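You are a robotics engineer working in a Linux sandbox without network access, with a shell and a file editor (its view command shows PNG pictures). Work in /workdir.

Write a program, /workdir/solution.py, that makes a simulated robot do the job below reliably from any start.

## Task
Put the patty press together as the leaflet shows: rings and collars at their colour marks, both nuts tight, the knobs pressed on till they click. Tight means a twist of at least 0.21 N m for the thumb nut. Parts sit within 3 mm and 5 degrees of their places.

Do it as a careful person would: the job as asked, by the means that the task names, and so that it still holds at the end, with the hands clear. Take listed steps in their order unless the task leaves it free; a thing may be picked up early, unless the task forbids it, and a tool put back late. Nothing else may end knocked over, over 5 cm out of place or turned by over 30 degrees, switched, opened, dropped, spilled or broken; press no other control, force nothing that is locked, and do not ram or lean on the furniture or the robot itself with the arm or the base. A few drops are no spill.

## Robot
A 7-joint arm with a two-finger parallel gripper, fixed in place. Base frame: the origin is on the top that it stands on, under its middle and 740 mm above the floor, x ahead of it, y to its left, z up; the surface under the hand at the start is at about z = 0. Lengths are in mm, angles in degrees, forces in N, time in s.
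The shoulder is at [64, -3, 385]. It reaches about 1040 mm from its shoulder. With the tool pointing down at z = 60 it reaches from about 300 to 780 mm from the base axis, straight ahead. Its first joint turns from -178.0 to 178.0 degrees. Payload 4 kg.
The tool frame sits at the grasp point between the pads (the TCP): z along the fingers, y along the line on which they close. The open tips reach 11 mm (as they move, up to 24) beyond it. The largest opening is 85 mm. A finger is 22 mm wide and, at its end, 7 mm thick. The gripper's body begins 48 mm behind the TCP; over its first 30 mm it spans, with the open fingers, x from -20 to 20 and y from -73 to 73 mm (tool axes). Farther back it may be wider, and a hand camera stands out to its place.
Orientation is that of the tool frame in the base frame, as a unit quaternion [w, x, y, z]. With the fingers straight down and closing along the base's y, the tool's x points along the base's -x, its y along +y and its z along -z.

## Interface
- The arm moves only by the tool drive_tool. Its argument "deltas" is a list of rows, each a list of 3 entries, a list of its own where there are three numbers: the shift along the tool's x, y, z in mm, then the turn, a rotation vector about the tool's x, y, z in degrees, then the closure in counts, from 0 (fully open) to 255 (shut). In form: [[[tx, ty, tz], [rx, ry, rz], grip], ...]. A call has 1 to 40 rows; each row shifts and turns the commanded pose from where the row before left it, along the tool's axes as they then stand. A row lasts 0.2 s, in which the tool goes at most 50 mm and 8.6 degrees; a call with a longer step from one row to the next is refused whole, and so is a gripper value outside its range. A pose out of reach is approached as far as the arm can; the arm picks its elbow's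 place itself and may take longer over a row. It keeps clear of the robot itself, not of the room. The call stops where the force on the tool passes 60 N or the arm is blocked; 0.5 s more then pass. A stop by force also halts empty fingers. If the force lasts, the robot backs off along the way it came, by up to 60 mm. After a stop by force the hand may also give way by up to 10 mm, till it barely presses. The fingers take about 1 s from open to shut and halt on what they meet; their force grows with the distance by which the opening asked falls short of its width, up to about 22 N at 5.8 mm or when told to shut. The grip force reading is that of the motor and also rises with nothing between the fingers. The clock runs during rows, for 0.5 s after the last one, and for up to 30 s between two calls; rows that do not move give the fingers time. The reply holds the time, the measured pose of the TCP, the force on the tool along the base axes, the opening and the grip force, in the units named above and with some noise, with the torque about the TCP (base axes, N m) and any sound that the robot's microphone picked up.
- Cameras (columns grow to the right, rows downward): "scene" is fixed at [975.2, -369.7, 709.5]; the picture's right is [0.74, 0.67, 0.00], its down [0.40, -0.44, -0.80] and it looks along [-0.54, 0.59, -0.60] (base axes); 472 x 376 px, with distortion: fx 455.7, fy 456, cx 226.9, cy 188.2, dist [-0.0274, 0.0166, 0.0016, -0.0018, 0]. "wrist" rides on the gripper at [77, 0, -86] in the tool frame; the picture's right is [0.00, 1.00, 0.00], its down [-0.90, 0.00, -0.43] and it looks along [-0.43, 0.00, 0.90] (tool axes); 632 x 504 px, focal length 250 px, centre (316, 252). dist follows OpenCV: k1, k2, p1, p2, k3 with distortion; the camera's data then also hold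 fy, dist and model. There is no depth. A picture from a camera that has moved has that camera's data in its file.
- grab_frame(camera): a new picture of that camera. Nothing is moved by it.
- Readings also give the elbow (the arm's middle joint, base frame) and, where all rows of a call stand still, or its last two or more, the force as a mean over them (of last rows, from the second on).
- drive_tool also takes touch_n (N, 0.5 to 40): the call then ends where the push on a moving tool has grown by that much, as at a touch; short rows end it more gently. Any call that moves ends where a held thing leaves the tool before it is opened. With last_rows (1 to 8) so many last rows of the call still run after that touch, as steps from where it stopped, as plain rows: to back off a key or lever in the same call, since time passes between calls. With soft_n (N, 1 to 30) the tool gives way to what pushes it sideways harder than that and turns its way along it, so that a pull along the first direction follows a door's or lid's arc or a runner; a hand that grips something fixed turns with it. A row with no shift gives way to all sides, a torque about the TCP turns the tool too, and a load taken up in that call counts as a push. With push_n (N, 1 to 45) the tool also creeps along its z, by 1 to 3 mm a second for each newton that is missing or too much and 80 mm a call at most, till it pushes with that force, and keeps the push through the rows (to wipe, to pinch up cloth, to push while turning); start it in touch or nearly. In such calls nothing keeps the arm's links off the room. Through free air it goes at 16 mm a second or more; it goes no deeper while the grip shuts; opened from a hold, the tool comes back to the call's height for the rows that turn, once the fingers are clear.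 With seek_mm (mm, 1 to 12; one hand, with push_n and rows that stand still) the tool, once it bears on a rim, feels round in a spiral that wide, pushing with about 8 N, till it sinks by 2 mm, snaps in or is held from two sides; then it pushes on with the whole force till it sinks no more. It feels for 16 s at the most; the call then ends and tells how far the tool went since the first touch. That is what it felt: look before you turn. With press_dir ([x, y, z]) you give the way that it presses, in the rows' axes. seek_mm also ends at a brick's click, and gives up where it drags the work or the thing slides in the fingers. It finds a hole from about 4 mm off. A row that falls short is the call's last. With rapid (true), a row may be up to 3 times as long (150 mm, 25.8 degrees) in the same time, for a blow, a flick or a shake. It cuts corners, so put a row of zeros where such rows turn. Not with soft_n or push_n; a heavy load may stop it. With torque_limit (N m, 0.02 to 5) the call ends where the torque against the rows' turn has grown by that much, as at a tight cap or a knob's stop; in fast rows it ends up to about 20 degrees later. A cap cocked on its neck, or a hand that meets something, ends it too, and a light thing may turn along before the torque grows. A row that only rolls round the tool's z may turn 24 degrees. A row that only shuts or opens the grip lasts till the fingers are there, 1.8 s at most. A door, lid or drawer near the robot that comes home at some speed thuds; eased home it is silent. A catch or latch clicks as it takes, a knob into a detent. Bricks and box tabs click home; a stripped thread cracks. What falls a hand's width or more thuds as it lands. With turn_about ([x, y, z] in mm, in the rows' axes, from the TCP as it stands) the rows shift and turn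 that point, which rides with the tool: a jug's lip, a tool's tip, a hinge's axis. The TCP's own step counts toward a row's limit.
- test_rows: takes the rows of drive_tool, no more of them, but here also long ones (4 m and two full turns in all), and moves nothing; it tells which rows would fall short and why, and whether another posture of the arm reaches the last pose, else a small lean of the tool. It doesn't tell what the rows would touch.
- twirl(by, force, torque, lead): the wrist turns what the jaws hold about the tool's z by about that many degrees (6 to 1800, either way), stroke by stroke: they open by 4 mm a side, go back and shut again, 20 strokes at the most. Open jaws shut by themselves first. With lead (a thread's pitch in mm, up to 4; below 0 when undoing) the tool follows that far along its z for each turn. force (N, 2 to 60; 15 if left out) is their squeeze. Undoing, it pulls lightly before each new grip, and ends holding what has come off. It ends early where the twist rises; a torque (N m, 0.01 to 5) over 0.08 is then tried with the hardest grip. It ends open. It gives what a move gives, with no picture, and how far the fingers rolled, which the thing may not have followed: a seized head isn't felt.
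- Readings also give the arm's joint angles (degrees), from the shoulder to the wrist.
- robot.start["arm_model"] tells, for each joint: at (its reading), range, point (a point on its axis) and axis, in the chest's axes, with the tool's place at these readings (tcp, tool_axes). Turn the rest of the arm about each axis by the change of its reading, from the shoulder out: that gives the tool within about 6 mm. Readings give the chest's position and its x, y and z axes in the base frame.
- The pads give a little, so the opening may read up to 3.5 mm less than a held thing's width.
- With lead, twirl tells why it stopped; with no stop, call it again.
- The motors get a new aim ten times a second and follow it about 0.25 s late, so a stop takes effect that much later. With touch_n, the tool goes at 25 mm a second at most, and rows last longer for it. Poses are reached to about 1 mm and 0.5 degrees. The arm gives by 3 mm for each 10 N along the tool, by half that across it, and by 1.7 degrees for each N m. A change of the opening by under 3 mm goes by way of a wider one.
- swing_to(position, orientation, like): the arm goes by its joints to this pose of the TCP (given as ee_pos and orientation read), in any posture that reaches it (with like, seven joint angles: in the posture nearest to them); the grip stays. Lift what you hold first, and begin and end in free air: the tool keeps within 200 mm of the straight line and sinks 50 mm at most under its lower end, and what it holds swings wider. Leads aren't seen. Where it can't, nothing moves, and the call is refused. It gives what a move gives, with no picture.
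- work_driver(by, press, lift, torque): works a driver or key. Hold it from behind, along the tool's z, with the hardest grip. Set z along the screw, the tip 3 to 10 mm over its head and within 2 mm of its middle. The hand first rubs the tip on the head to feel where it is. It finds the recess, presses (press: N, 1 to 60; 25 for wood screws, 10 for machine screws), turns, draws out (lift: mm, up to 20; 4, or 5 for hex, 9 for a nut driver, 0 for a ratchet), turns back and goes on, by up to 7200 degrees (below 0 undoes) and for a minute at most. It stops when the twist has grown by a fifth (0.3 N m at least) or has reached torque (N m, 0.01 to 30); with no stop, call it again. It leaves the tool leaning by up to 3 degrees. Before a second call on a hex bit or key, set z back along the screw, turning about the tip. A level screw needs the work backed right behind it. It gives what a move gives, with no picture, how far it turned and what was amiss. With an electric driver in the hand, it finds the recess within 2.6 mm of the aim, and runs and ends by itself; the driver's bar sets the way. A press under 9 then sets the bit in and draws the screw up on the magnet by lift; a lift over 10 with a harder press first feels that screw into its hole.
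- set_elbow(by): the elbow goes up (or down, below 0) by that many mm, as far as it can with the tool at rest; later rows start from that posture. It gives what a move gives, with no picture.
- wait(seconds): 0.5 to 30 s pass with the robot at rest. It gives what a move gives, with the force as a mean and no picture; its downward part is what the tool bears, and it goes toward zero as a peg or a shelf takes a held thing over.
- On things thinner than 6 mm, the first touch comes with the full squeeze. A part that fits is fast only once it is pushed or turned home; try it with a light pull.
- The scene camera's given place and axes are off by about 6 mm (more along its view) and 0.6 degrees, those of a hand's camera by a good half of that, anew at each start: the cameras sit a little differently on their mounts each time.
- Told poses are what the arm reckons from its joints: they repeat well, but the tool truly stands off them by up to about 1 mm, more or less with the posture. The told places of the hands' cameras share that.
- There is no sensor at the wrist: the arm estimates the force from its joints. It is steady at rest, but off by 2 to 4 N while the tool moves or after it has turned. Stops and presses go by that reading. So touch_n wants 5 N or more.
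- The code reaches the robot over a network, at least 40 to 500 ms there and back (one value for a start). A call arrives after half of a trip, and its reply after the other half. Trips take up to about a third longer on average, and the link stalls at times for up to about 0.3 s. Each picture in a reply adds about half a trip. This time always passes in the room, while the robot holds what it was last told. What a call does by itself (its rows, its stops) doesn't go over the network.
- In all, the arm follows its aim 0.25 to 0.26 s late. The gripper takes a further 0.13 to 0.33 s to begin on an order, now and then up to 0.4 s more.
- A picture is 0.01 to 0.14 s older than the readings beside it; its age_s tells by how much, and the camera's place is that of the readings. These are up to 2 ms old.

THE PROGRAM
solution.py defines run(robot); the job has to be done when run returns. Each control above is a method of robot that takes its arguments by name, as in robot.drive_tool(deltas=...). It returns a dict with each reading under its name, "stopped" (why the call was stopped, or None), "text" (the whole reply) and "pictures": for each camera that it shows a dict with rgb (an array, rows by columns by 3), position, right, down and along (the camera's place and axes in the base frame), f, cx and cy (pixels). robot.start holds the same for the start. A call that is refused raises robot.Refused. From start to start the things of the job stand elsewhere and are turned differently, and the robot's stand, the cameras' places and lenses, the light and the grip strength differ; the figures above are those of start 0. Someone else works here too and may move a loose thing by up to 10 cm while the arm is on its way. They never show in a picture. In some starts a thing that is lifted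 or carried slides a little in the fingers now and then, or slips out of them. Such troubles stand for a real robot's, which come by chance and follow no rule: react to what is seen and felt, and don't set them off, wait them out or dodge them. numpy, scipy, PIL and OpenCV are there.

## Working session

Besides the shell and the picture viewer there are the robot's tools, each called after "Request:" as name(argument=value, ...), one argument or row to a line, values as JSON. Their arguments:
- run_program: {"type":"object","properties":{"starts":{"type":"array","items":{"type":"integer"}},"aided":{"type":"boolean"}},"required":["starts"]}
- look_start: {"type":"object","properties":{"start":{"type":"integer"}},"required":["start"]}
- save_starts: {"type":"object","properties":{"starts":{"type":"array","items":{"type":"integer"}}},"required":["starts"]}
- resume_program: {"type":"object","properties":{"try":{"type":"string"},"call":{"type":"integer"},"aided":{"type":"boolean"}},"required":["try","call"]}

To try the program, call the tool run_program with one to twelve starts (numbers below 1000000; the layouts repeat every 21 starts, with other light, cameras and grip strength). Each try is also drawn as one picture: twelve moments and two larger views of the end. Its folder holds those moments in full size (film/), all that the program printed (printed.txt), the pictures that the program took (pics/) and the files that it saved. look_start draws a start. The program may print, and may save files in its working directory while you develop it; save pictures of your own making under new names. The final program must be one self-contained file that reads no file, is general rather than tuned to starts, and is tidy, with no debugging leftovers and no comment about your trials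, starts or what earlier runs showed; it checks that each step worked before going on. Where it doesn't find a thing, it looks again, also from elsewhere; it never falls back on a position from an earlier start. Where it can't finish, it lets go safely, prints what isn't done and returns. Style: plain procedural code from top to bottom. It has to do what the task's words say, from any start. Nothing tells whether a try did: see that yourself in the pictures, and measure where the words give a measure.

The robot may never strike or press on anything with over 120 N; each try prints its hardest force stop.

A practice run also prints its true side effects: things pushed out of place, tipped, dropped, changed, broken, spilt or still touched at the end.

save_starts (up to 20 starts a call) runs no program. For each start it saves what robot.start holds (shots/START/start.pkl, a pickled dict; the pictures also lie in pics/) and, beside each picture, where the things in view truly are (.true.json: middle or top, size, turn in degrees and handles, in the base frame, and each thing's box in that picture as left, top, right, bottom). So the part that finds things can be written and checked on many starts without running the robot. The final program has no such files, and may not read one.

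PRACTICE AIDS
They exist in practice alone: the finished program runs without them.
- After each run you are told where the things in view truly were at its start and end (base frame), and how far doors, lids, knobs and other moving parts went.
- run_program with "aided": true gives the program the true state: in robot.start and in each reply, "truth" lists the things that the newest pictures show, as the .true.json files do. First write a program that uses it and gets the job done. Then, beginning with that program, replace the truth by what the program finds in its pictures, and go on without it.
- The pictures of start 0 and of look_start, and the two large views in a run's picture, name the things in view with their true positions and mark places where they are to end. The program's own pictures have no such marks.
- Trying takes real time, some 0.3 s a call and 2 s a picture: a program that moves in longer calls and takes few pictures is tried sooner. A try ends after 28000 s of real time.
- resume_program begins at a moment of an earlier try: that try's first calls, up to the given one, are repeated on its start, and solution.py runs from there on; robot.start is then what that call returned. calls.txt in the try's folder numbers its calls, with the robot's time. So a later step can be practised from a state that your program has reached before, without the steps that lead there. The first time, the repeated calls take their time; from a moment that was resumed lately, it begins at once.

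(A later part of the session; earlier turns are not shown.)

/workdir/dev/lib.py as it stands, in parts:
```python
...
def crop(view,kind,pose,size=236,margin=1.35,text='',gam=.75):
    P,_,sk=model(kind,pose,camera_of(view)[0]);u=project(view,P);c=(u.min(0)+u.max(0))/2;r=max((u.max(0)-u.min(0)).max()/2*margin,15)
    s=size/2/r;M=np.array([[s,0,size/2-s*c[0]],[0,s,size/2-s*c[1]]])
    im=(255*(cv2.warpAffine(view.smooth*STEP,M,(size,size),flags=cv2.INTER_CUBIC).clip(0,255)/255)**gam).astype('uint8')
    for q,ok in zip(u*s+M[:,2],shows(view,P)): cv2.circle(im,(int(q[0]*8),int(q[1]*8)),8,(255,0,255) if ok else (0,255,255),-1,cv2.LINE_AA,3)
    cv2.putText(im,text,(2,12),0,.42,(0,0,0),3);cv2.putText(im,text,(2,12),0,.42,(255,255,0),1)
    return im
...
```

Request:
run_program(
  starts=[1000,1001,1002,1003,1004,1005,1006,1007,1008,1009,1010,1011],
)

```text
start 1000: the program ran to its end; ended at 837 s after 444 calls; force stops 0; side effects: none; picture: runs/036_start1000/film.png
truly, at the start (base frame, mm): press base middle [365.0, 282.0, 49.0], turned -93.0 degrees; mould disc middle [-143.0, 347.0, 6.0], turned -75.0 degrees; red mould ring middle [97.0, 436.0, 24.0], turned 12.0 degrees; press plunger middle [-93.0, 452.0, 50.0], turned 166.0 degrees; red stem collar middle [607.0, 201.0, 15.0], turned -67.0 degrees; mould disc middle [101.0, 356.0, 14.0], turned -4.0 degrees; yellow mould ring middle [-53.0, 342.0, 24.0], turned 141.0 degrees; press plunger middle [-19.0, 442.0, 50.0], turned -70.0 degrees; yellow stem collar middle [658.0, 182.0, 15.0], turned -170.0 degrees; mould disc middle [321.0, 102.0, 6.0], turned 6.0 degrees; green mould ring middle [35.0, 320.0, 24.0], turned 0.0 degrees; press plunger middle [257.0, 244.0, 42.0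], turned 138.0 degrees; green stem collar middle [542.0, 189.0, 15.0], turned -137.0 degrees; spacer sleeve middle [812.0, 282.0, 29.0], turned 62.0 degrees; spacer sleeve middle [672.0, 385.0, 37.0], turned -141.0 degrees; press bridge middle [725.0, 325.0, 25.0], turned 90.0 degrees
truly, at the end (base frame, mm): press base middle [365.0, 282.0, 49.0], turned -93.0 degrees; red mould ring middle [369.0, 349.0, 30.0], turned -39.0 degrees; press plunger middle [361.0, 214.0, 67.0], turned 53.0 degrees; red stem collar middle [369.0, 350.0, 89.0], turned -17.0 degrees; yellow mould ring middle [365.0, 282.0, 30.0], turned 11.0 degrees; press plunger middle [365.0, 282.0, 67.0], turned -171.0 degrees; yellow stem collar middle [365.0, 282.0, 89.0], turned 169.0 degrees; green mould ring middle [362.0, 215.0, 30.0], turned -151.0 degrees; press plunger middle [370.0, 350.0, 67.0], turned 128.0 degrees; green stem collar middle [361.0, 214.0, 89.0], turned -131.0 degrees; spacer sleeve middle [358.0, 162.0, 43.0], turned -21.0 degrees; spacer sleeve middle [371.0, 402.0, 43.0], turned -63.0 degrees; press bridge middle [365.0, 281.0, 77.0], turned 87.0 degrees; plunger knob middle [365.0, 282.0, 111.0], turned -41.0 degrees; plunger knob middle [370.0, 350.0, 111.0], turned 32.0 degrees; plunger knob middle [361.0, 214.0, 111.0], turned -58.0 degrees
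The press is put together.

start 1001: the program ran to its end; ended at 874 s after 464 calls; force stops 0; side effects: none; picture: runs/036_start1001/film.png
truly, at the start (base frame, mm): press base middle [339.0, 384.0, 49.0], turned 5.0 degrees; mould disc middle [-51.0, 234.0, 14.0], turned -2.0 degrees; red mould ring middle [126.0, 323.0, 24.0], turned -2.0 degrees; red stem collar middle [575.0, 162.0, 11.0], turned -2.0 degrees; mould disc middle [-60.0, 368.0, 14.0], turned 21.0 degrees; yellow mould ring middle [-31.0, 447.0, 24.0], turned -12.0 degrees; press plunger middle [42.0, 426.0, 50.0], turned -2.0 degrees; yellow stem collar middle [658.0, 195.0, 15.0], turned 169.0 degrees; mould disc middle [230.0, 238.0, 6.0], turned 147.0 degrees; green mould ring middle [39.0, 326.0, 24.0], turned -2.0 degrees; press plunger middle [145.0, 426.0, 50.0], turned 140.0 degrees; green stem collar middle [535.0, 220.0, 15.0], turned 0.0 degrees; spacer sleeve middle [447.0, 177.0, 29.0], turned -121.0 degrees; spacer sleeve middle [460.0, 225.0, 29.0], turned 146.0 degrees; press bridge middle [725.0, 325.0, 25.0], turned 90.0 degrees; plunger knob middle [513.0, 279.0, 21.0], turned 45.0 degrees
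truly, at the end (base frame, mm): press base middle [339.0, 384.0, 49.0], turned 5.0 degrees; red mould ring middle [272.0, 379.0, 30.0], turned -13.0 degrees; press plunger middle [407.0, 390.0, 67.0], turned -138.0 degrees; red stem collar middle [271.0, 379.0, 89.0], turned 20.0 degrees; yellow mould ring middle [340.0, 384.0, 30.0], turned -102.0 degrees; press plunger middle [340.0, 384.0, 67.0], turned -33.0 degrees; yellow stem collar middle [340.0, 385.0, 89.0], turned 177.0 degrees; green mould ring middle [406.0, 390.0, 30.0], turned -87.0 degrees; press plunger middle [272.0, 378.0, 67.0], turned 114.0 degrees; green stem collar middle [407.0, 391.0, 89.0], turned 5.0 degrees; spacer sleeve middle [220.0, 374.0, 43.0], turned -53.0 degrees; spacer sleeve middle [459.0, 394.0, 43.0], turned 143.0 degrees; press bridge middle [339.0, 385.0, 77.0], turned -175.0 degrees; plunger knob middle [340.0, 384.0, 111.0], turned 59.0 degrees; plunger knob middle [272.0, 378.0, 111.0], turned 50.0 degrees; plunger knob middle [407.0, 390.0, 111.0], turned -99.0 degrees
The press is put together.

start 1002: the program ran to its end; ended at 877 s after 437 calls; force stops 0; side effects: none; picture: runs/036_start1002/film.png
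truly, at the start (base frame, mm): press base middle [235.0, 305.0, 49.0], turned 0.0 degrees; red mould ring middle [53.0, 296.0, 24.0], turned 100.0 degrees; press plunger middle [-267.0, 381.0, 42.0], turned -107.0 degrees; red stem collar middle [518.0, 161.0, 15.0], turned -33.0 degrees; mould disc middle [-141.0, 356.0, 14.0], turned 91.0 degrees; yellow mould ring middle [-152.0, 270.0, 24.0], turned 0.0 degrees; press plunger middle [-46.0, 395.0, 50.0], turned -123.0 degrees; yellow stem collar middle [559.0, 148.0, 15.0], turned 8.0 degrees; mould disc middle [319.0, 142.0, 6.0], turned -40.0 degrees; green mould ring middle [-33.0, 284.0, 24.0], turned -89.0 degrees; press plunger middle [192.0, 203.0, 42.0], turned -11.0 degrees; green stem collar middle [417.0, 203.0, 15.0], turned -24.0 degrees; spacer sleeve middle [249.0, 390.0, 29.0], turned -21.0 degrees; spacer sleeve middle [545.0, 345.0, 37.0], turned -151.0 degrees; press bridge middle [618.0, 282.0, 25.0], turned 90.0 degrees; plunger knob middle [435.0, 268.0, 21.0], turned -34.0 degrees
truly, at the end (base frame, mm): press base middle [235.0, 305.0, 49.0], turned 0.0 degrees; red mould ring middle [167.0, 306.0, 30.0], turned 82.0 degrees; press plunger middle [303.0, 305.0, 67.0], turned 64.0 degrees; red stem collar middle [167.0, 305.0, 89.0], turned 67.0 degrees; yellow mould ring middle [235.0, 305.0, 30.0], turned -115.0 degrees; press plunger middle [235.0, 306.0, 67.0], turned -159.0 degrees; yellow stem collar middle [235.0, 305.0, 89.0], turned 54.0 degrees; green mould ring middle [302.0, 305.0, 30.0], turned -149.0 degrees; press plunger middle [167.0, 305.0, 67.0], turned -13.0 degrees; green stem collar middle [303.0, 305.0, 89.0], turned 14.0 degrees; spacer sleeve middle [355.0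, 305.0, 43.0], turned 42.0 degrees; spacer sleeve middle [115.0, 305.0, 43.0], turned -25.0 degrees; press bridge middle [236.0, 305.0, 77.0], turned 180.0 degrees; plunger knob middle [235.0, 306.0, 111.0], turned -25.0 degrees; plunger knob middle [167.0, 305.0, 111.0], turned 1.0 degrees; plunger knob middle [303.0, 305.0, 111.0], turned -113.0 degrees
The press is put together.

start 1003: the program ran to its end; ended at 1322 s after 546 calls; force stops 0; side effects: none; picture: runs/036_start1003/film.png
truly, at the start (base frame, mm): press base middle [220.0, 374.0, 49.0], turned -2.0 degrees; red mould ring middle [22.0, 320.0, 24.0], turned 0.0 degrees; press plunger middle [-211.0, 446.0, 47.0], turned -42.0 degrees; red stem collar middle [493.0, 220.0, 15.0], turned 0.0 degrees; mould disc middle [142.0, 221.0, 6.0], turned -16.0 degrees; yellow mould ring middle [-84.0, 425.0, 24.0], turned 5.0 degrees; yellow stem collar middle [569.0, 213.0, 15.0], turned 53.0 degrees; mould disc middle [23.0, 433.0, 14.0], turned -145.0 degrees; green mould ring middle [-65.0, 320.0, 24.0], turned 0.0 degrees; press plunger middle [-162.0, 295.0, 50.0], turned -44.0 degrees; green stem collar middle [325.0, 252.0, 7.0], turned 70.0 degrees; spacer sleeve middle [252.0, 160.0, 29.0], turned -74.0 degrees; spacer sleeve middle [414.0, 260.0, 37.0], turned -90.0 degrees; press bridge middle [625.0, 325.0, 25.0], turned 90.0 degrees; plunger knob middle [445.0, 316.0, 21.0], turned 86.0 degrees; plunger knob middle [496.0, 290.0, 21.0], turned 0.0 degrees
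truly, at the end (base frame, mm): press base middle [220.0, 374.0, 49.0], turned -2.0 degrees; red mould ring middle [151.0, 378.0, 30.0], turned -19.0 degrees; press plunger middle [289.0, 373.0, 67.0], turned 162.0 degrees; red stem collar middle [152.0, 378.0, 89.0], turned 25.0 degrees; yellow mould ring middle [220.0, 375.0, 30.0], turned -106.0 degrees; press plunger middle [221.0, 375.0, 67.0], turned 158.0 degrees; yellow stem collar middle [221.0, 375.0, 89.0], turned 68.0 degrees; green mould ring middle [288.0, 373.0, 30.0], turned -46.0 degrees; press plunger middle [152.0, 378.0, 67.0], turned -85.0 degrees; green stem collar middle [289.0, 373.0, 89.0], turned 77.0 degrees; spacer sleeve middle [341.0, 370.0, 43.0], turned -111.0 degrees; spacer sleeve middle [100.0, 379.0, 43.0], turned 7.0 degrees; press bridge middle [220.0, 375.0, 77.0], turned 178.0 degrees; plunger knob middle [152.0, 378.0, 111.0], turned 148.0 degrees; plunger knob middle [289.0, 373.0, 111.0], turned 6.0 degrees; plunger knob middle [221.0, 375.0, 111.0], turned -79.0 degrees
The press is put together.

start 1004: the program ran to its end; ended at 825 s after 446 calls; force stops 0; side effects: none; picture: runs/036_start1004/film.png
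truly, at the start (base frame, mm): press base middle [332.0, 382.0, 49.0], turned -4.0 degrees; mould disc middle [183.0, 128.0, 6.0], turned 39.0 degrees; press plunger middle [-119.0, 455.0, 46.0], turned 68.0 degrees; red stem collar middle [577.0, 198.0, 15.0], turned -52.0 degrees; mould disc middle [380.0, 150.0, 6.0], turned -57.0 degrees; yellow mould ring middle [-114.0, 312.0, 21.0], turned -168.0 degrees; press plunger middle [16.0, 424.0, 50.0], turned 100.0 degrees; yellow stem collar middle [640.0, 195.0, 15.0], turned 170.0 degrees; green mould ring middle [35.0, 320.0, 24.0], turned 0.0 degrees; press plunger middle [127.0, 394.0, 50.0], turned 86.0 degrees; green stem collar middle [465.0, 175.0, 7.0], turned -162.0 degrees; spacer sleeve middle [367.0, 228.0, 29.0], turned -161.0 degrees; spacer sleeve middle [661.0, 367.0, 37.0], turned -67.0 degrees; press bridge middle [725.0, 325.0, 25.0], turned 90.0 degrees; plunger knob middle [535.0, 290.0, 21.0], turned 0.0 degrees; plunger knob middle [586.0, 248.0, 21.0], turned -63.0 degrees
truly, at the end (base frame, mm): press base middle [332.0, 382.0, 49.0], turned -4.0 degrees; red mould ring middle [265.0, 386.0, 30.0], turned 129.0 degrees; press plunger middle [400.0, 378.0, 67.0], turned -29.0 degrees; red stem collar middle [264.0, 387.0, 89.0], turned 25.0 degrees; yellow mould ring middle [333.0, 382.0, 30.0], turned 135.0 degrees; press plunger middle [333.0, 382.0, 67.0], turned 4.0 degrees; yellow stem collar middle [333.0, 382.0, 89.0], turned -168.0 degrees; green mould ring middle [400.0, 377.0, 30.0], turned -74.0 degrees; press plunger middle [264.0, 387.0, 67.0], turned 40.0 degrees; green stem collar middle [400.0, 378.0, 89.0], turned -139.0 degrees; spacer sleeve middle [212.0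, 391.0, 43.0], turned -157.0 degrees; spacer sleeve middle [451.0, 374.0, 43.0], turned -36.0 degrees; press bridge middle [332.0, 382.0, 77.0], turned 176.0 degrees; plunger knob middle [400.0, 378.0, 111.0], turned 31.0 degrees; plunger knob middle [333.0, 382.0, 111.0], turned -3.0 degrees; plunger knob middle [264.0, 387.0, 111.0], turned -161.0 degrees
The press is put together.

start 1005: the program ran to its end; ended at 1079 s after 578 calls; force stops 0; side effects: none; picture: runs/036_start1005/film.png
truly, at the start (base frame, mm): press base middle [335.0, 355.0, 49.0], turned 0.0 degrees; mould disc middle [223.0, 225.0, 6.0], turned 48.0 degrees; red mould ring middle [122.0, 320.0, 24.0], turned 0.0 degrees; press plunger middle [-86.0, 441.0, 50.0], turned 162.0 degrees; red stem collar middle [574.0, 245.0, 15.0], turned 126.0 degrees; mould disc middle [278.0, 112.0, 6.0], turned -178.0 degrees; yellow mould ring middle [-170.0, 362.0, 16.0], turned 21.0 degrees; press plunger middle [42.0, 436.0, 50.0], turned 137.0 degrees; yellow stem collar middle [631.0, 194.0, 15.0], turned -94.0 degrees; mould disc middle [361.0, 225.0, 6.0], turned -104.0 degrees; green mould ring middle [-17.0, 330.0, 24.0], turned -13.0 degrees; press plunger middle [146.0, 443.0, 50.0], turned 70.0 degrees; green stem collar middle [541.0, 201.0, 15.0], turned 78.0 degrees; spacer sleeve middle [549.0, 550.0, 29.0], turned -101.0 degrees; spacer sleeve middle [479.0, 375.0, 21.0], turned 33.0 degrees; press bridge middle [725.0, 325.0, 25.0], turned 90.0 degrees
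truly, at the end (base frame, mm): press base middle [335.0, 355.0, 49.0], turned 0.0 degrees; red mould ring middle [267.0, 355.0, 30.0], turned -2.0 degrees; press plunger middle [404.0, 354.0, 67.0], turned 82.0 degrees; red stem collar middle [267.0, 355.0, 89.0], turned 171.0 degrees; yellow mould ring middle [335.0, 355.0, 30.0], turned -17.0 degrees; press plunger middle [267.0, 355.0, 67.0], turned 56.0 degrees; yellow stem collar middle [335.0, 355.0, 89.0], turned -95.0 degrees; green mould ring middle [404.0, 355.0, 30.0], turned -96.0 degrees; press plunger middle [336.0, 355.0, 67.0], turned 44.0 degrees; green stem collar middle [404.0, 355.0, 89.0], turned 123.0 degrees; spacer sleeve middle [456.0, 355.0, 43.0], turned -12.0 degrees; spacer sleeve middle [215.0, 355.0, 43.0], turned -14.0 degrees; press bridge middle [336.0, 355.0, 77.0], turned 180.0 degrees; plunger knob middle [404.0, 354.0, 111.0], turned 152.0 degrees; plunger knob middle [336.0, 355.0, 111.0], turned 5.0 degrees; plunger knob middle [267.0, 355.0, 111.0], turned 0.0 degrees
The press is put together.

start 1006: the program ran to its end; ended at 901 s after 484 calls; force stops 0; side effects: none; picture: runs/036_start1006/film.png
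truly, at the start (base frame, mm): press base middle [403.0, 133.0, 49.0], turned -87.0 degrees; mould disc middle [-172.0, 449.0, 6.0], turned -67.0 degrees; red mould ring middle [237.0, 332.0, 16.0], turned -26.0 degrees; press plunger middle [-151.0, 262.0, 42.0], turned -22.0 degrees; red stem collar middle [606.0, 159.0, 11.0], turned 173.0 degrees; mould disc middle [-48.0, 437.0, 14.0], turned -168.0 degrees; yellow mould ring middle [-52.0, 320.0, 24.0], turned 0.0 degrees; press plunger middle [42.0, 394.0, 50.0], turned 70.0 degrees; yellow stem collar middle [649.0, 216.0, 15.0], turned -3.0 degrees; mould disc middle [113.0, 374.0, 14.0], turned -83.0 degrees; green mould ring middle [35.0, 320.0, 24.0], turned 0.0 degrees; press plunger middle [252.0, 216.0, 42.0], turned 158.0 degrees; green stem collar middle [568.0, 172.0, 12.0], turned 5.0 degrees; spacer sleeve middle [801.0, 350.0, 29.0], turned 82.0 degrees; spacer sleeve middle [805.0, 395.0, 10.0], turned -93.0 degrees; press bridge middle [728.0, 317.0, 25.0], turned 87.0 degrees
truly, at the end (base frame, mm): press base middle [403.0, 133.0, 49.0], turned -87.0 degrees; red mould ring middle [400.0, 201.0, 30.0], turned -61.0 degrees; press plunger middle [406.0, 65.0, 67.0], turned -118.0 degrees; red stem collar middle [399.0, 202.0, 89.0], turned -125.0 degrees; yellow mould ring middle [404.0, 133.0, 30.0], turned -106.0 degrees; press plunger middle [403.0, 134.0, 67.0], turned -63.0 degrees; yellow stem collar middle [403.0, 134.0, 89.0], turned 37.0 degrees; green mould ring middle [407.0, 65.0, 30.0], turned -180.0 degrees; press plunger middle [399.0, 202.0, 67.0], turned 159.0 degrees; green stem collar middle [406.0, 65.0, 89.0], turned 19.0 degrees; spacer sleeve middle [396.0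, 253.0, 43.0], turned 23.0 degrees; spacer sleeve middle [410.0, 14.0, 43.0], turned 29.0 degrees; press bridge middle [403.0, 134.0, 77.0], turned 93.0 degrees; plunger knob middle [399.0, 202.0, 111.0], turned -26.0 degrees; plunger knob middle [403.0, 134.0, 111.0], turned 8.0 degrees; plunger knob middle [406.0, 65.0, 111.0], turned 38.0 degrees
The press is put together.

start 1007: the program ran to its end; ended at 963 s after 503 calls; force stops 0; side effects: none; picture: runs/036_start1007/film.png
truly, at the start (base frame, mm): press base middle [335.0, 305.0, 49.0], turned 0.0 degrees; mould disc middle [153.0, 379.0, 14.0], turned -54.0 degrees; red mould ring middle [122.0, 270.0, 24.0], turned 0.0 degrees; press plunger middle [-34.0, 346.0, 50.0], turned -163.0 degrees; red stem collar middle [587.0, 148.0, 15.0], turned 179.0 degrees; mould disc middle [314.0, 68.0, 6.0], turned 52.0 degrees; yellow mould ring middle [-173.0, 289.0, 16.0], turned -148.0 degrees; press plunger middle [47.0, 390.0, 50.0], turned -24.0 degrees; yellow stem collar middle [654.0, 144.0, 15.0], turned 118.0 degrees; mould disc middle [372.0, 168.0, 6.0], turned 80.0 degrees; green mould ring middle [16.0, 273.0, 24.0], turned -93.0 degrees; press plunger middle [226.0, 153.0, 42.0], turned -35.0 degrees; green stem collar middle [492.0, 127.0, 7.0], turned 115.0 degrees; spacer sleeve middle [827.0, 233.0, 29.0], turned -110.0 degrees; spacer sleeve middle [529.0, 456.0, 29.0], turned 94.0 degrees; press bridge middle [725.0, 275.0, 25.0], turned 90.0 degrees
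truly, at the end (base frame, mm): press base middle [335.0, 305.0, 49.0], turned 0.0 degrees; red mould ring middle [266.0, 306.0, 30.0], turned -10.0 degrees; press plunger middle [267.0, 306.0, 67.0], turned 151.0 degrees; red stem collar middle [266.0, 306.0, 89.0], turned -119.0 degrees; yellow mould ring middle [335.0, 305.0, 30.0], turned 25.0 degrees; press plunger middle [335.0, 306.0, 67.0], turned -86.0 degrees; yellow stem collar middle [334.0, 306.0, 89.0], turned 119.0 degrees; green mould ring middle [403.0, 305.0, 30.0], turned 170.0 degrees; press plunger middle [402.0, 306.0, 67.0], turned -86.0 degrees; green stem collar middle [403.0, 305.0, 89.0], turned 124.0 degrees; spacer sleeve middle [455.0, 306.0, 43.0], turned -24.0 degrees; spacer sleeve middle [216.0, 305.0, 43.0], turned 166.0 degrees; press bridge middle [335.0, 305.0, 77.0], turned 180.0 degrees; plunger knob middle [267.0, 306.0, 111.0], turned 23.0 degrees; plunger knob middle [335.0, 306.0, 111.0], turned 18.0 degrees; plunger knob middle [402.0, 306.0, 111.0], turned 50.0 degrees
The press is put together.

start 1008: the program ran to its end; ended at 899 s after 442 calls; force stops 0; side effects: none; picture: runs/036_start1008/film.png
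truly, at the start (base frame, mm): press base middle [356.0, 166.0, 49.0], turned -87.0 degrees; red mould ring middle [139.0, 271.0, 24.0], turned -1.0 degrees; press plunger middle [-166.0, 359.0, 42.0], turned -4.0 degrees; red stem collar middle [610.0, 160.0, 15.0], turned 124.0 degrees; mould disc middle [245.0, 118.0, 6.0], turned 39.0 degrees; yellow mould ring middle [-52.0, 270.0, 24.0], turned 0.0 degrees; press plunger middle [-39.0, 347.0, 50.0], turned 130.0 degrees; yellow stem collar middle [657.0, 194.0, 15.0], turned 75.0 degrees; mould disc middle [52.0, 389.0, 14.0], turned -82.0 degrees; green mould ring middle [46.0, 272.0, 24.0], turned -114.0 degrees; press plunger middle [366.0, 350.0, 42.0], turned -177.0 degrees; green stem collar middle [563.0, 132.0, 15.0], turned 2.0 degrees; spacer sleeve middle [447.0, 373.0, 29.0], turned -168.0 degrees; spacer sleeve middle [795.0, 130.0, 29.0], turned 76.0 degrees; press bridge middle [725.0, 275.0, 25.0], turned 90.0 degrees; plunger knob middle [528.0, 209.0, 21.0], turned -107.0 degrees
truly, at the end (base frame, mm): press base middle [356.0, 166.0, 49.0], turned -87.0 degrees; red mould ring middle [353.0, 234.0, 30.0], turned -84.0 degrees; press plunger middle [360.0, 98.0, 67.0], turned 150.0 degrees; red stem collar middle [353.0, 235.0, 89.0], turned 135.0 degrees; yellow mould ring middle [357.0, 166.0, 30.0], turned -143.0 degrees; press plunger middle [357.0, 166.0, 67.0], turned -11.0 degrees; yellow stem collar middle [356.0, 166.0, 89.0], turned 106.0 degrees; green mould ring middle [360.0, 99.0, 30.0], turned -147.0 degrees; press plunger middle [353.0, 235.0, 67.0], turned -179.0 degrees; green stem collar middle [361.0, 98.0, 89.0], turned -31.0 degrees; spacer sleeve middle [350.0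, 286.0, 43.0], turned -164.0 degrees; spacer sleeve middle [363.0, 47.0, 43.0], turned 5.0 degrees; press bridge middle [356.0, 166.0, 77.0], turned 93.0 degrees; plunger knob middle [353.0, 235.0, 111.0], turned -103.0 degrees; plunger knob middle [357.0, 166.0, 111.0], turned -32.0 degrees; plunger knob middle [360.0, 98.0, 111.0], turned -79.0 degrees
The press is put together.

start 1009: the program ran to its end; ended at 764 s after 430 calls; force stops 0; side effects: none; picture: runs/036_start1009/film.png
truly, at the start (base frame, mm): press base middle [335.0, 355.0, 49.0], turned 0.0 degrees; mould disc middle [-161.0, 301.0, 6.0], turned 118.0 degrees; red mould ring middle [149.0, 288.0, 24.0], turned 113.0 degrees; press plunger middle [-170.0, 434.0, 42.0], turned 140.0 degrees; red stem collar middle [607.0, 170.0, 11.0], turned 138.0 degrees; mould disc middle [279.0, 211.0, 6.0], turned -16.0 degrees; yellow mould ring middle [-56.0, 292.0, 24.0], turned 115.0 degrees; press plunger middle [-74.0, 410.0, 50.0], turned -77.0 degrees; yellow stem collar middle [652.0, 242.0, 15.0], turned 15.0 degrees; mould disc middle [266.0, 120.0, 6.0], turned -57.0 degrees; green mould ring middle [39.0, 354.0, 24.0], turned -178.0 degrees; press plunger middle [58.0, 437.0, 50.0], turned 45.0 degrees; green stem collar middle [462.0, 190.0, 7.0], turned -174.0 degrees; spacer sleeve middle [350.0, 166.0, 29.0], turned -75.0 degrees; spacer sleeve middle [415.0, 243.0, 29.0], turned 136.0 degrees; press bridge middle [730.0, 331.0, 25.0], turned 93.0 degrees
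truly, at the end (base frame, mm): press base middle [335.0, 355.0, 49.0], turned 0.0 degrees; red mould ring middle [267.0, 356.0, 30.0], turned 80.0 degrees; press plunger middle [404.0, 356.0, 67.0], turned 41.0 degrees; red stem collar middle [266.0, 356.0, 89.0], turned 168.0 degrees; yellow mould ring middle [335.0, 356.0, 30.0], turned 56.0 degrees; press plunger middle [267.0, 356.0, 67.0], turned 165.0 degrees; yellow stem collar middle [335.0, 356.0, 89.0], turned 23.0 degrees; green mould ring middle [403.0, 356.0, 30.0], turned 148.0 degrees; press plunger middle [336.0, 356.0, 67.0], turned 15.0 degrees; green stem collar middle [404.0, 356.0, 89.0], turned -148.0 degrees; spacer sleeve middle [215.0, 356.0, 43.0], turned 6.0 degrees; spacer sleeve middle [455.0, 356.0, 43.0], turned 162.0 degrees; press bridge middle [335.0, 355.0, 77.0], turned 180.0 degrees; plunger knob middle [336.0, 356.0, 111.0], turned 142.0 degrees; plunger knob middle [267.0, 356.0, 111.0], turned 47.0 degrees; plunger knob middle [404.0, 356.0, 111.0], turned 12.0 degrees
The press is put together.

start 1010: the program ran to its end; ended at 795 s after 447 calls; force stops 0; side effects: none; picture: runs/036_start1010/film.png
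truly, at the start (base frame, mm): press base middle [488.0, 14.0, 49.0], turned -45.0 degrees; mould disc middle [138.0, 383.0, 6.0], turned -67.0 degrees; red mould ring middle [341.0, 16.0, 16.0], turned 29.0 degrees; press plunger middle [220.0, 377.0, 47.0], turned 96.0 degrees; red stem collar middle [591.0, -266.0, 15.0], turned -18.0 degrees; mould disc middle [352.0, 299.0, 14.0], turned -45.0 degrees; yellow mould ring middle [189.0, 263.0, 24.0], turned -45.0 degrees; press plunger middle [297.0, 119.0, 50.0], turned -112.0 degrees; yellow stem collar middle [584.0, -326.0, 15.0], turned -111.0 degrees; mould disc middle [350.0, -129.0, 6.0], turned -51.0 degrees; green mould ring middle [351.0, 191.0, 24.0], turned -126.0 degrees; press plunger middle [260.0, 290.0, 50.0], turned -122.0 degrees; green stem collar middle [465.0, -184.0, 7.0], turned -156.0 degrees; spacer sleeve middle [466.0, -262.0, 29.0], turned -28.0 degrees; spacer sleeve middle [651.0, -28.0, 29.0], turned 33.0 degrees; press bridge middle [743.0, -283.0, 25.0], turned 45.0 degrees
truly, at the end (base frame, mm): press base middle [488.0, 14.0, 49.0], turned -45.0 degrees; red mould ring middle [440.0, 62.0, 30.0], turned -8.0 degrees; press plunger middle [537.0, -33.0, 67.0], turned -44.0 degrees; red stem collar middle [440.0, 63.0, 89.0], turned 26.0 degrees; yellow mould ring middle [488.0, 14.0, 30.0], turned -125.0 degrees; press plunger middle [488.0, 15.0, 67.0], turned -157.0 degrees; yellow stem collar middle [488.0, 14.0, 89.0], turned -66.0 degrees; green mould ring middle [536.0, -34.0, 30.0], turned 154.0 degrees; press plunger middle [440.0, 63.0, 67.0], turned 156.0 degrees; green stem collar middle [537.0, -33.0, 89.0], turned -111.0 degrees; spacer sleeve middle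 [403.0, 99.0, 43.0], turned 43.0 degrees; spacer sleeve middle [573.0, -71.0, 43.0], turned 40.0 degrees; press bridge middle [488.0, 15.0, 77.0], turned 135.0 degrees; plunger knob middle [488.0, 15.0, 111.0], turned -61.0 degrees; plunger knob middle [440.0, 63.0, 111.0], turned -53.0 degrees; plunger knob middle [537.0, -33.0, 111.0], turned -171.0 degrees
The press is put together.

start 1011: the program ran to its end; ended at 1047 s after 529 calls; force stops 0; side effects: none; picture: runs/036_start1011/film.png
truly, at the start (base frame, mm): press base middle [335.0, 355.0, 49.0], turned 0.0 degrees; mould disc middle [346.0, 161.0, 6.0], turned -158.0 degrees; red mould ring middle [122.0, 320.0, 24.0], turned 0.0 degrees; press plunger middle [-54.0, 463.0, 50.0], turned -89.0 degrees; red stem collar middle [593.0, 220.0, 15.0], turned 0.0 degrees; mould disc middle [-151.0, 359.0, 6.0], turned 132.0 degrees; yellow mould ring middle [-52.0, 320.0, 24.0], turned 0.0 degrees; press plunger middle [45.0, 402.0, 50.0], turned -125.0 degrees; yellow stem collar middle [644.0, 245.0, 15.0], turned 155.0 degrees; mould disc middle [252.0, 254.0, 6.0], turned 14.0 degrees; green mould ring middle [35.0, 320.0, 24.0], turned 0.0 degrees; press plunger middle [160.0, 425.0, 50.0], turned -15.0 degrees; green stem collar middle [497.0, 246.0, 11.0], turned -76.0 degrees; spacer sleeve middle [439.0, 164.0, 29.0], turned 4.0 degrees; spacer sleeve middle [801.0, 168.0, 29.0], turned -48.0 degrees; press bridge middle [725.0, 325.0, 25.0], turned 90.0 degrees
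truly, at the end (base frame, mm): press base middle [335.0, 355.0, 49.0], turned 0.0 degrees; red mould ring middle [267.0, 355.0, 30.0], turned -11.0 degrees; press plunger middle [403.0, 356.0, 67.0], turned -170.0 degrees; red stem collar middle [267.0, 356.0, 89.0], turned 44.0 degrees; yellow mould ring middle [334.0, 356.0, 30.0], turned -145.0 degrees; press plunger middle [335.0, 356.0, 67.0], turned -173.0 degrees; yellow stem collar middle [335.0, 356.0, 89.0], turned 146.0 degrees; green mould ring middle [404.0, 356.0, 30.0], turned -63.0 degrees; press plunger middle [267.0, 356.0, 67.0], turned -60.0 degrees; green stem collar middle [403.0, 356.0, 89.0], turned 128.0 degrees; spacer sleeve middle [215.0, 355.0, 43.0], turned 14.0 degrees; spacer sleeve middle [454.0, 356.0, 43.0], turned -51.0 degrees; press bridge middle [335.0, 355.0, 77.0], turned -180.0 degrees; plunger knob middle [335.0, 356.0, 111.0], turned -137.0 degrees; plunger knob middle [267.0, 356.0, 111.0], turned -137.0 degrees; plunger knob middle [403.0, 356.0, 111.0], turned 149.0 degrees
The press is put together.
```

View /workdir/runs/036_start1003/film.png

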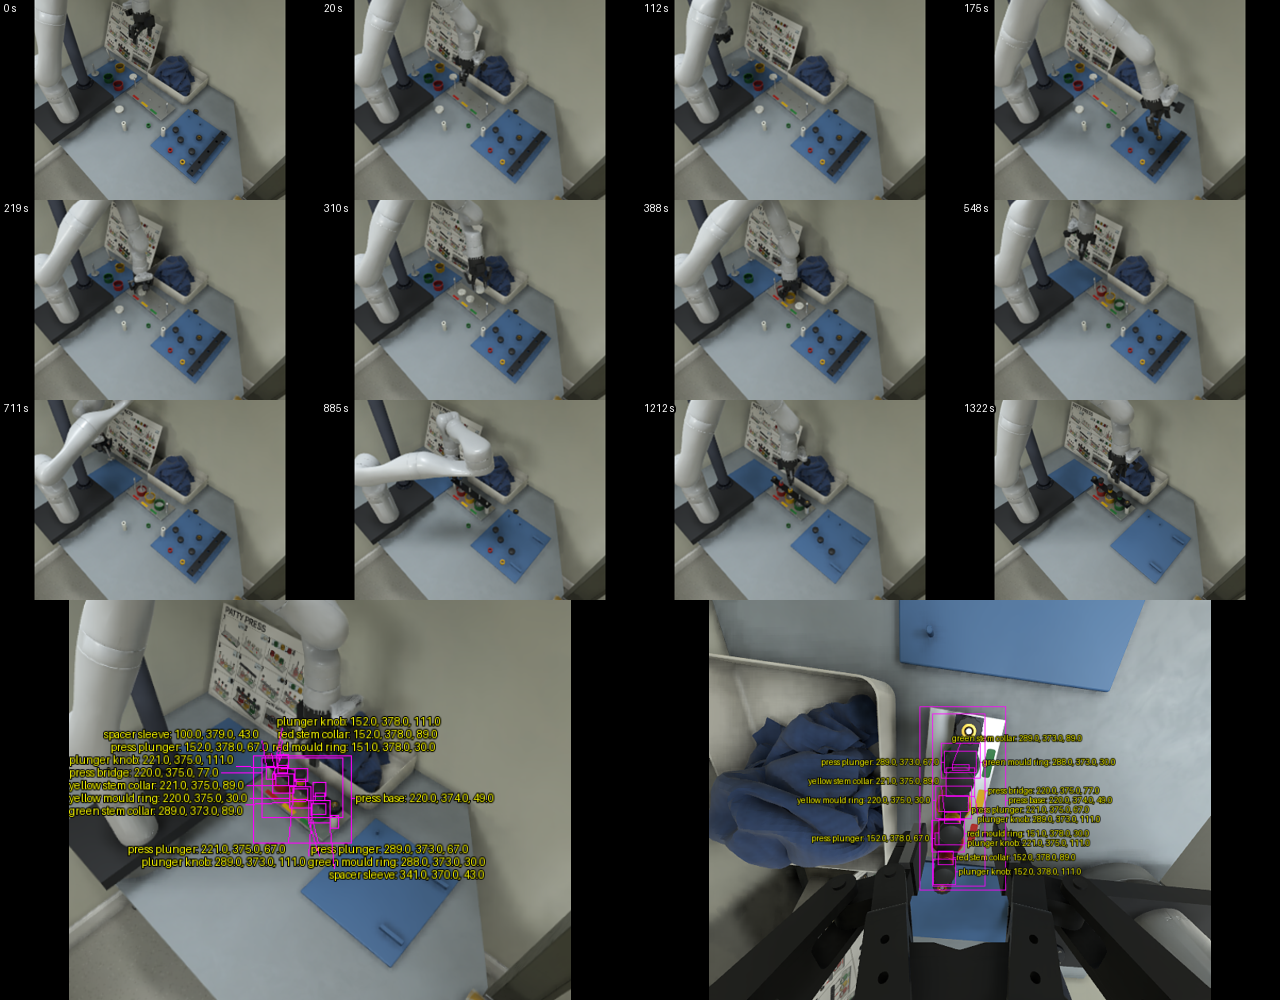

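```bash
cd /workdir && ls runs/036_start1003 runs/036_start1003/film && ls runs/036_start1003/pics | tail -5 && head -c 1500 runs/036_start1003/calls.txt && grep -n twirl runs/036_start1003/calls.txt | cut -c1-400
```

```text
runs/036_start1003:
calls.txt
film
film.png
pics
printed.txt
solution.py

runs/036_start1003/film:
00_0s.png
01_20s.png
02_112s.png
03_175s.png
04_219s.png
05_310s.png
06_388s.png
07_548s.png
08_711s.png
09_885s.png
10_1212s.png
11_1322s.png
586_wrist.png
588_wrist.json
588_wrist.png
593_wrist.json
593_wrist.png
1 0.2 s grab_frame
2 0.8 s grab_frame
3 3.8 s swing_to
4 4.2 s grab_frame
5 5.6 s drive_tool
6 6.0 s grab_frame
7 10.9 s swing_to
8 11.3 s grab_frame
9 12.9 s drive_tool
10 13.3 s grab_frame
11 20.4 s swing_to
12 20.7 s grab_frame
13 22.2 s drive_tool
14 22.6 s grab_frame
15 29.0 s swing_to
16 29.4 s grab_frame
17 30.9 s drive_tool
18 31.3 s grab_frame
19 51.0 s swing_to
20 51.4 s grab_frame
21 52.9 s drive_tool
22 53.3 s grab_frame
23 60.6 s swing_to
24 61.0 s grab_frame
25 62.6 s drive_tool
26 63.0 s grab_frame
27 67.8 s swing_to
28 68.4 s grab_frame
29 70.0 s drive_tool
30 70.3 s grab_frame
31 81.1 s swing_to
32 81.5 s grab_frame
33 83.0 s drive_tool
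34 83.3 s grab_frame
35 111.5 s swing_to
36 111.9 s grab_frame
37 113.4 s drive_tool
38 113.8 s grab_frame
39 120.5 s swing_to
40 123.3 s swing_to
41 123.7 s grab_frame
42 126.0 s drive_tool
43 126.3 s grab_frame
44 132.4 s swing_to
45 132.7 s grab_frame
46 134.3 s drive_tool
47 134.6 s grab_frame
48 139.3 s swing_to
49 139.6 s grab_frame
50 141.1 s drive_tool
51 141.5 s grab_frame
52 174.9 s swing_to
53 175.3 s grab_frame
54 176.8 s drive_tool
55 177.1 s grab_frame
56 181.9 s swing_to
57 182.2 s grab_frame
58 184.6 s drive_tool
59 185.0 s grab_frame
60 193.3 s swing_to
61 193.7 s grab_frame
62 196.2 s drive_tool
63 196.6 s grab_frame
64 198.7 s drive_tool
65 201.0 s drive_tool
66 201.3 s grab_frame
67 203.6 s drive_tool
68 206.8 s swing_to
69 207.3 s grab_frame
70 213.0 s drive_tool
71 213.5 s grab_frame
72 215.0 s drive_tool398:398 999.0 s twirl
440:440 1150.3 s twirl
```

```bash
cd /workdir && cat > dev/ends.py <<'E'
import sys,glob,os
from PIL import Image,ImageDraw
runs=sorted(glob.glob('runs/%s_start*'%sys.argv[1]))
k=int(sys.argv[2]) if len(sys.argv)>2 else -1
W,H=400,400
out=Image.new('RGB',(W*4,H*((len(runs)+3)//4)))
for i,r in enumerate(runs):
    p=sorted(glob.glob(r+'/pics/*_wrist.png'),key=lambda s:int(os.path.basename(s).split('_')[0]))[k]
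    im=Image.open(p).convert('RGB').crop((176,110,456,390)).resize((W,H),Image.LANCZOS)
    ImageDraw.Draw(im).text((4,4),r[-9:]+' '+os.path.basename(p),fill=(255,255,0))
    out.paste(im,(W*(i%4),H*(i//4)))
out.save('/tmp/ends.png')
E
python dev/ends.py 036; cat src/9_run.py
```

```text
# ---------------------------------------------------------------- the job

def begin(robot):
    vars(state).clear()
    vars(state).update(robot=robot, random=np.random.default_rng(0), mount=CAMERA_MOUNT, heard="", grip=0,
                       base=None, marks=MARK_COLOURS, loose=[], fitted=[], held=None, tried=[], bumps=[],
                       first_views=[], visited=[], area=None, table=None, border=45,
                       clutter=np.zeros((0, 3)), board_votes=np.zeros((MAP_CELLS, MAP_CELLS), np.float32))
    note(robot.start)
    state.aim, state.start = state.tool, state.tool[0]


def steps_left():
    """Kind, colour and place along the base of the parts that are not fitted yet, in the leaflet's order."""
    marked = list(zip(state.marks, STATIONS))
    steps = ([("disc", "pale", x) for x in STATIONS] + [("ring", colour, x) for colour, x in marked]
             + [("plunger", "steel", x) for x in STATIONS] + [("sleeve", "pale", x) for x in POSTS]
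             + [("bridge", "black", 0)] + [("nut", "black", x) for x in POSTS]
             + [("collar", colour, x) for colour, x in marked] + [("knob", "black", x) for x in STATIONS])
    return [(kind, colour, x) for kind, colour, x in steps if not fitted_at(kind, x)]


def assemble():
    for _ in range(len(steps_left()) + 10):
        part = put_in(*steps_left()[0])
        if part and part.kind == "nut":
            tighten(part)
        if part and part.kind == "knob":
            press_home(part)
        if not steps_left():
            return
    raise RuntimeError("parts keep coming off again")


def run(robot):
    begin(robot)
    try:
        views = measure_base()
        search(missing(), views, patience=10)
        state.first_views, state.area, state.table = views, free_area(), area_round([SHOULDER])
        assemble()
        print("The press is put together.")
    except (RuntimeError, robot.Refused) as trouble:
        print(f"Not done: {trouble}. Still to be fitted:", ", ".join(kind for kind, _, _ in steps_left()) or "nothing")
    put_aside()
    drive(raised(state.aim, 70))
```

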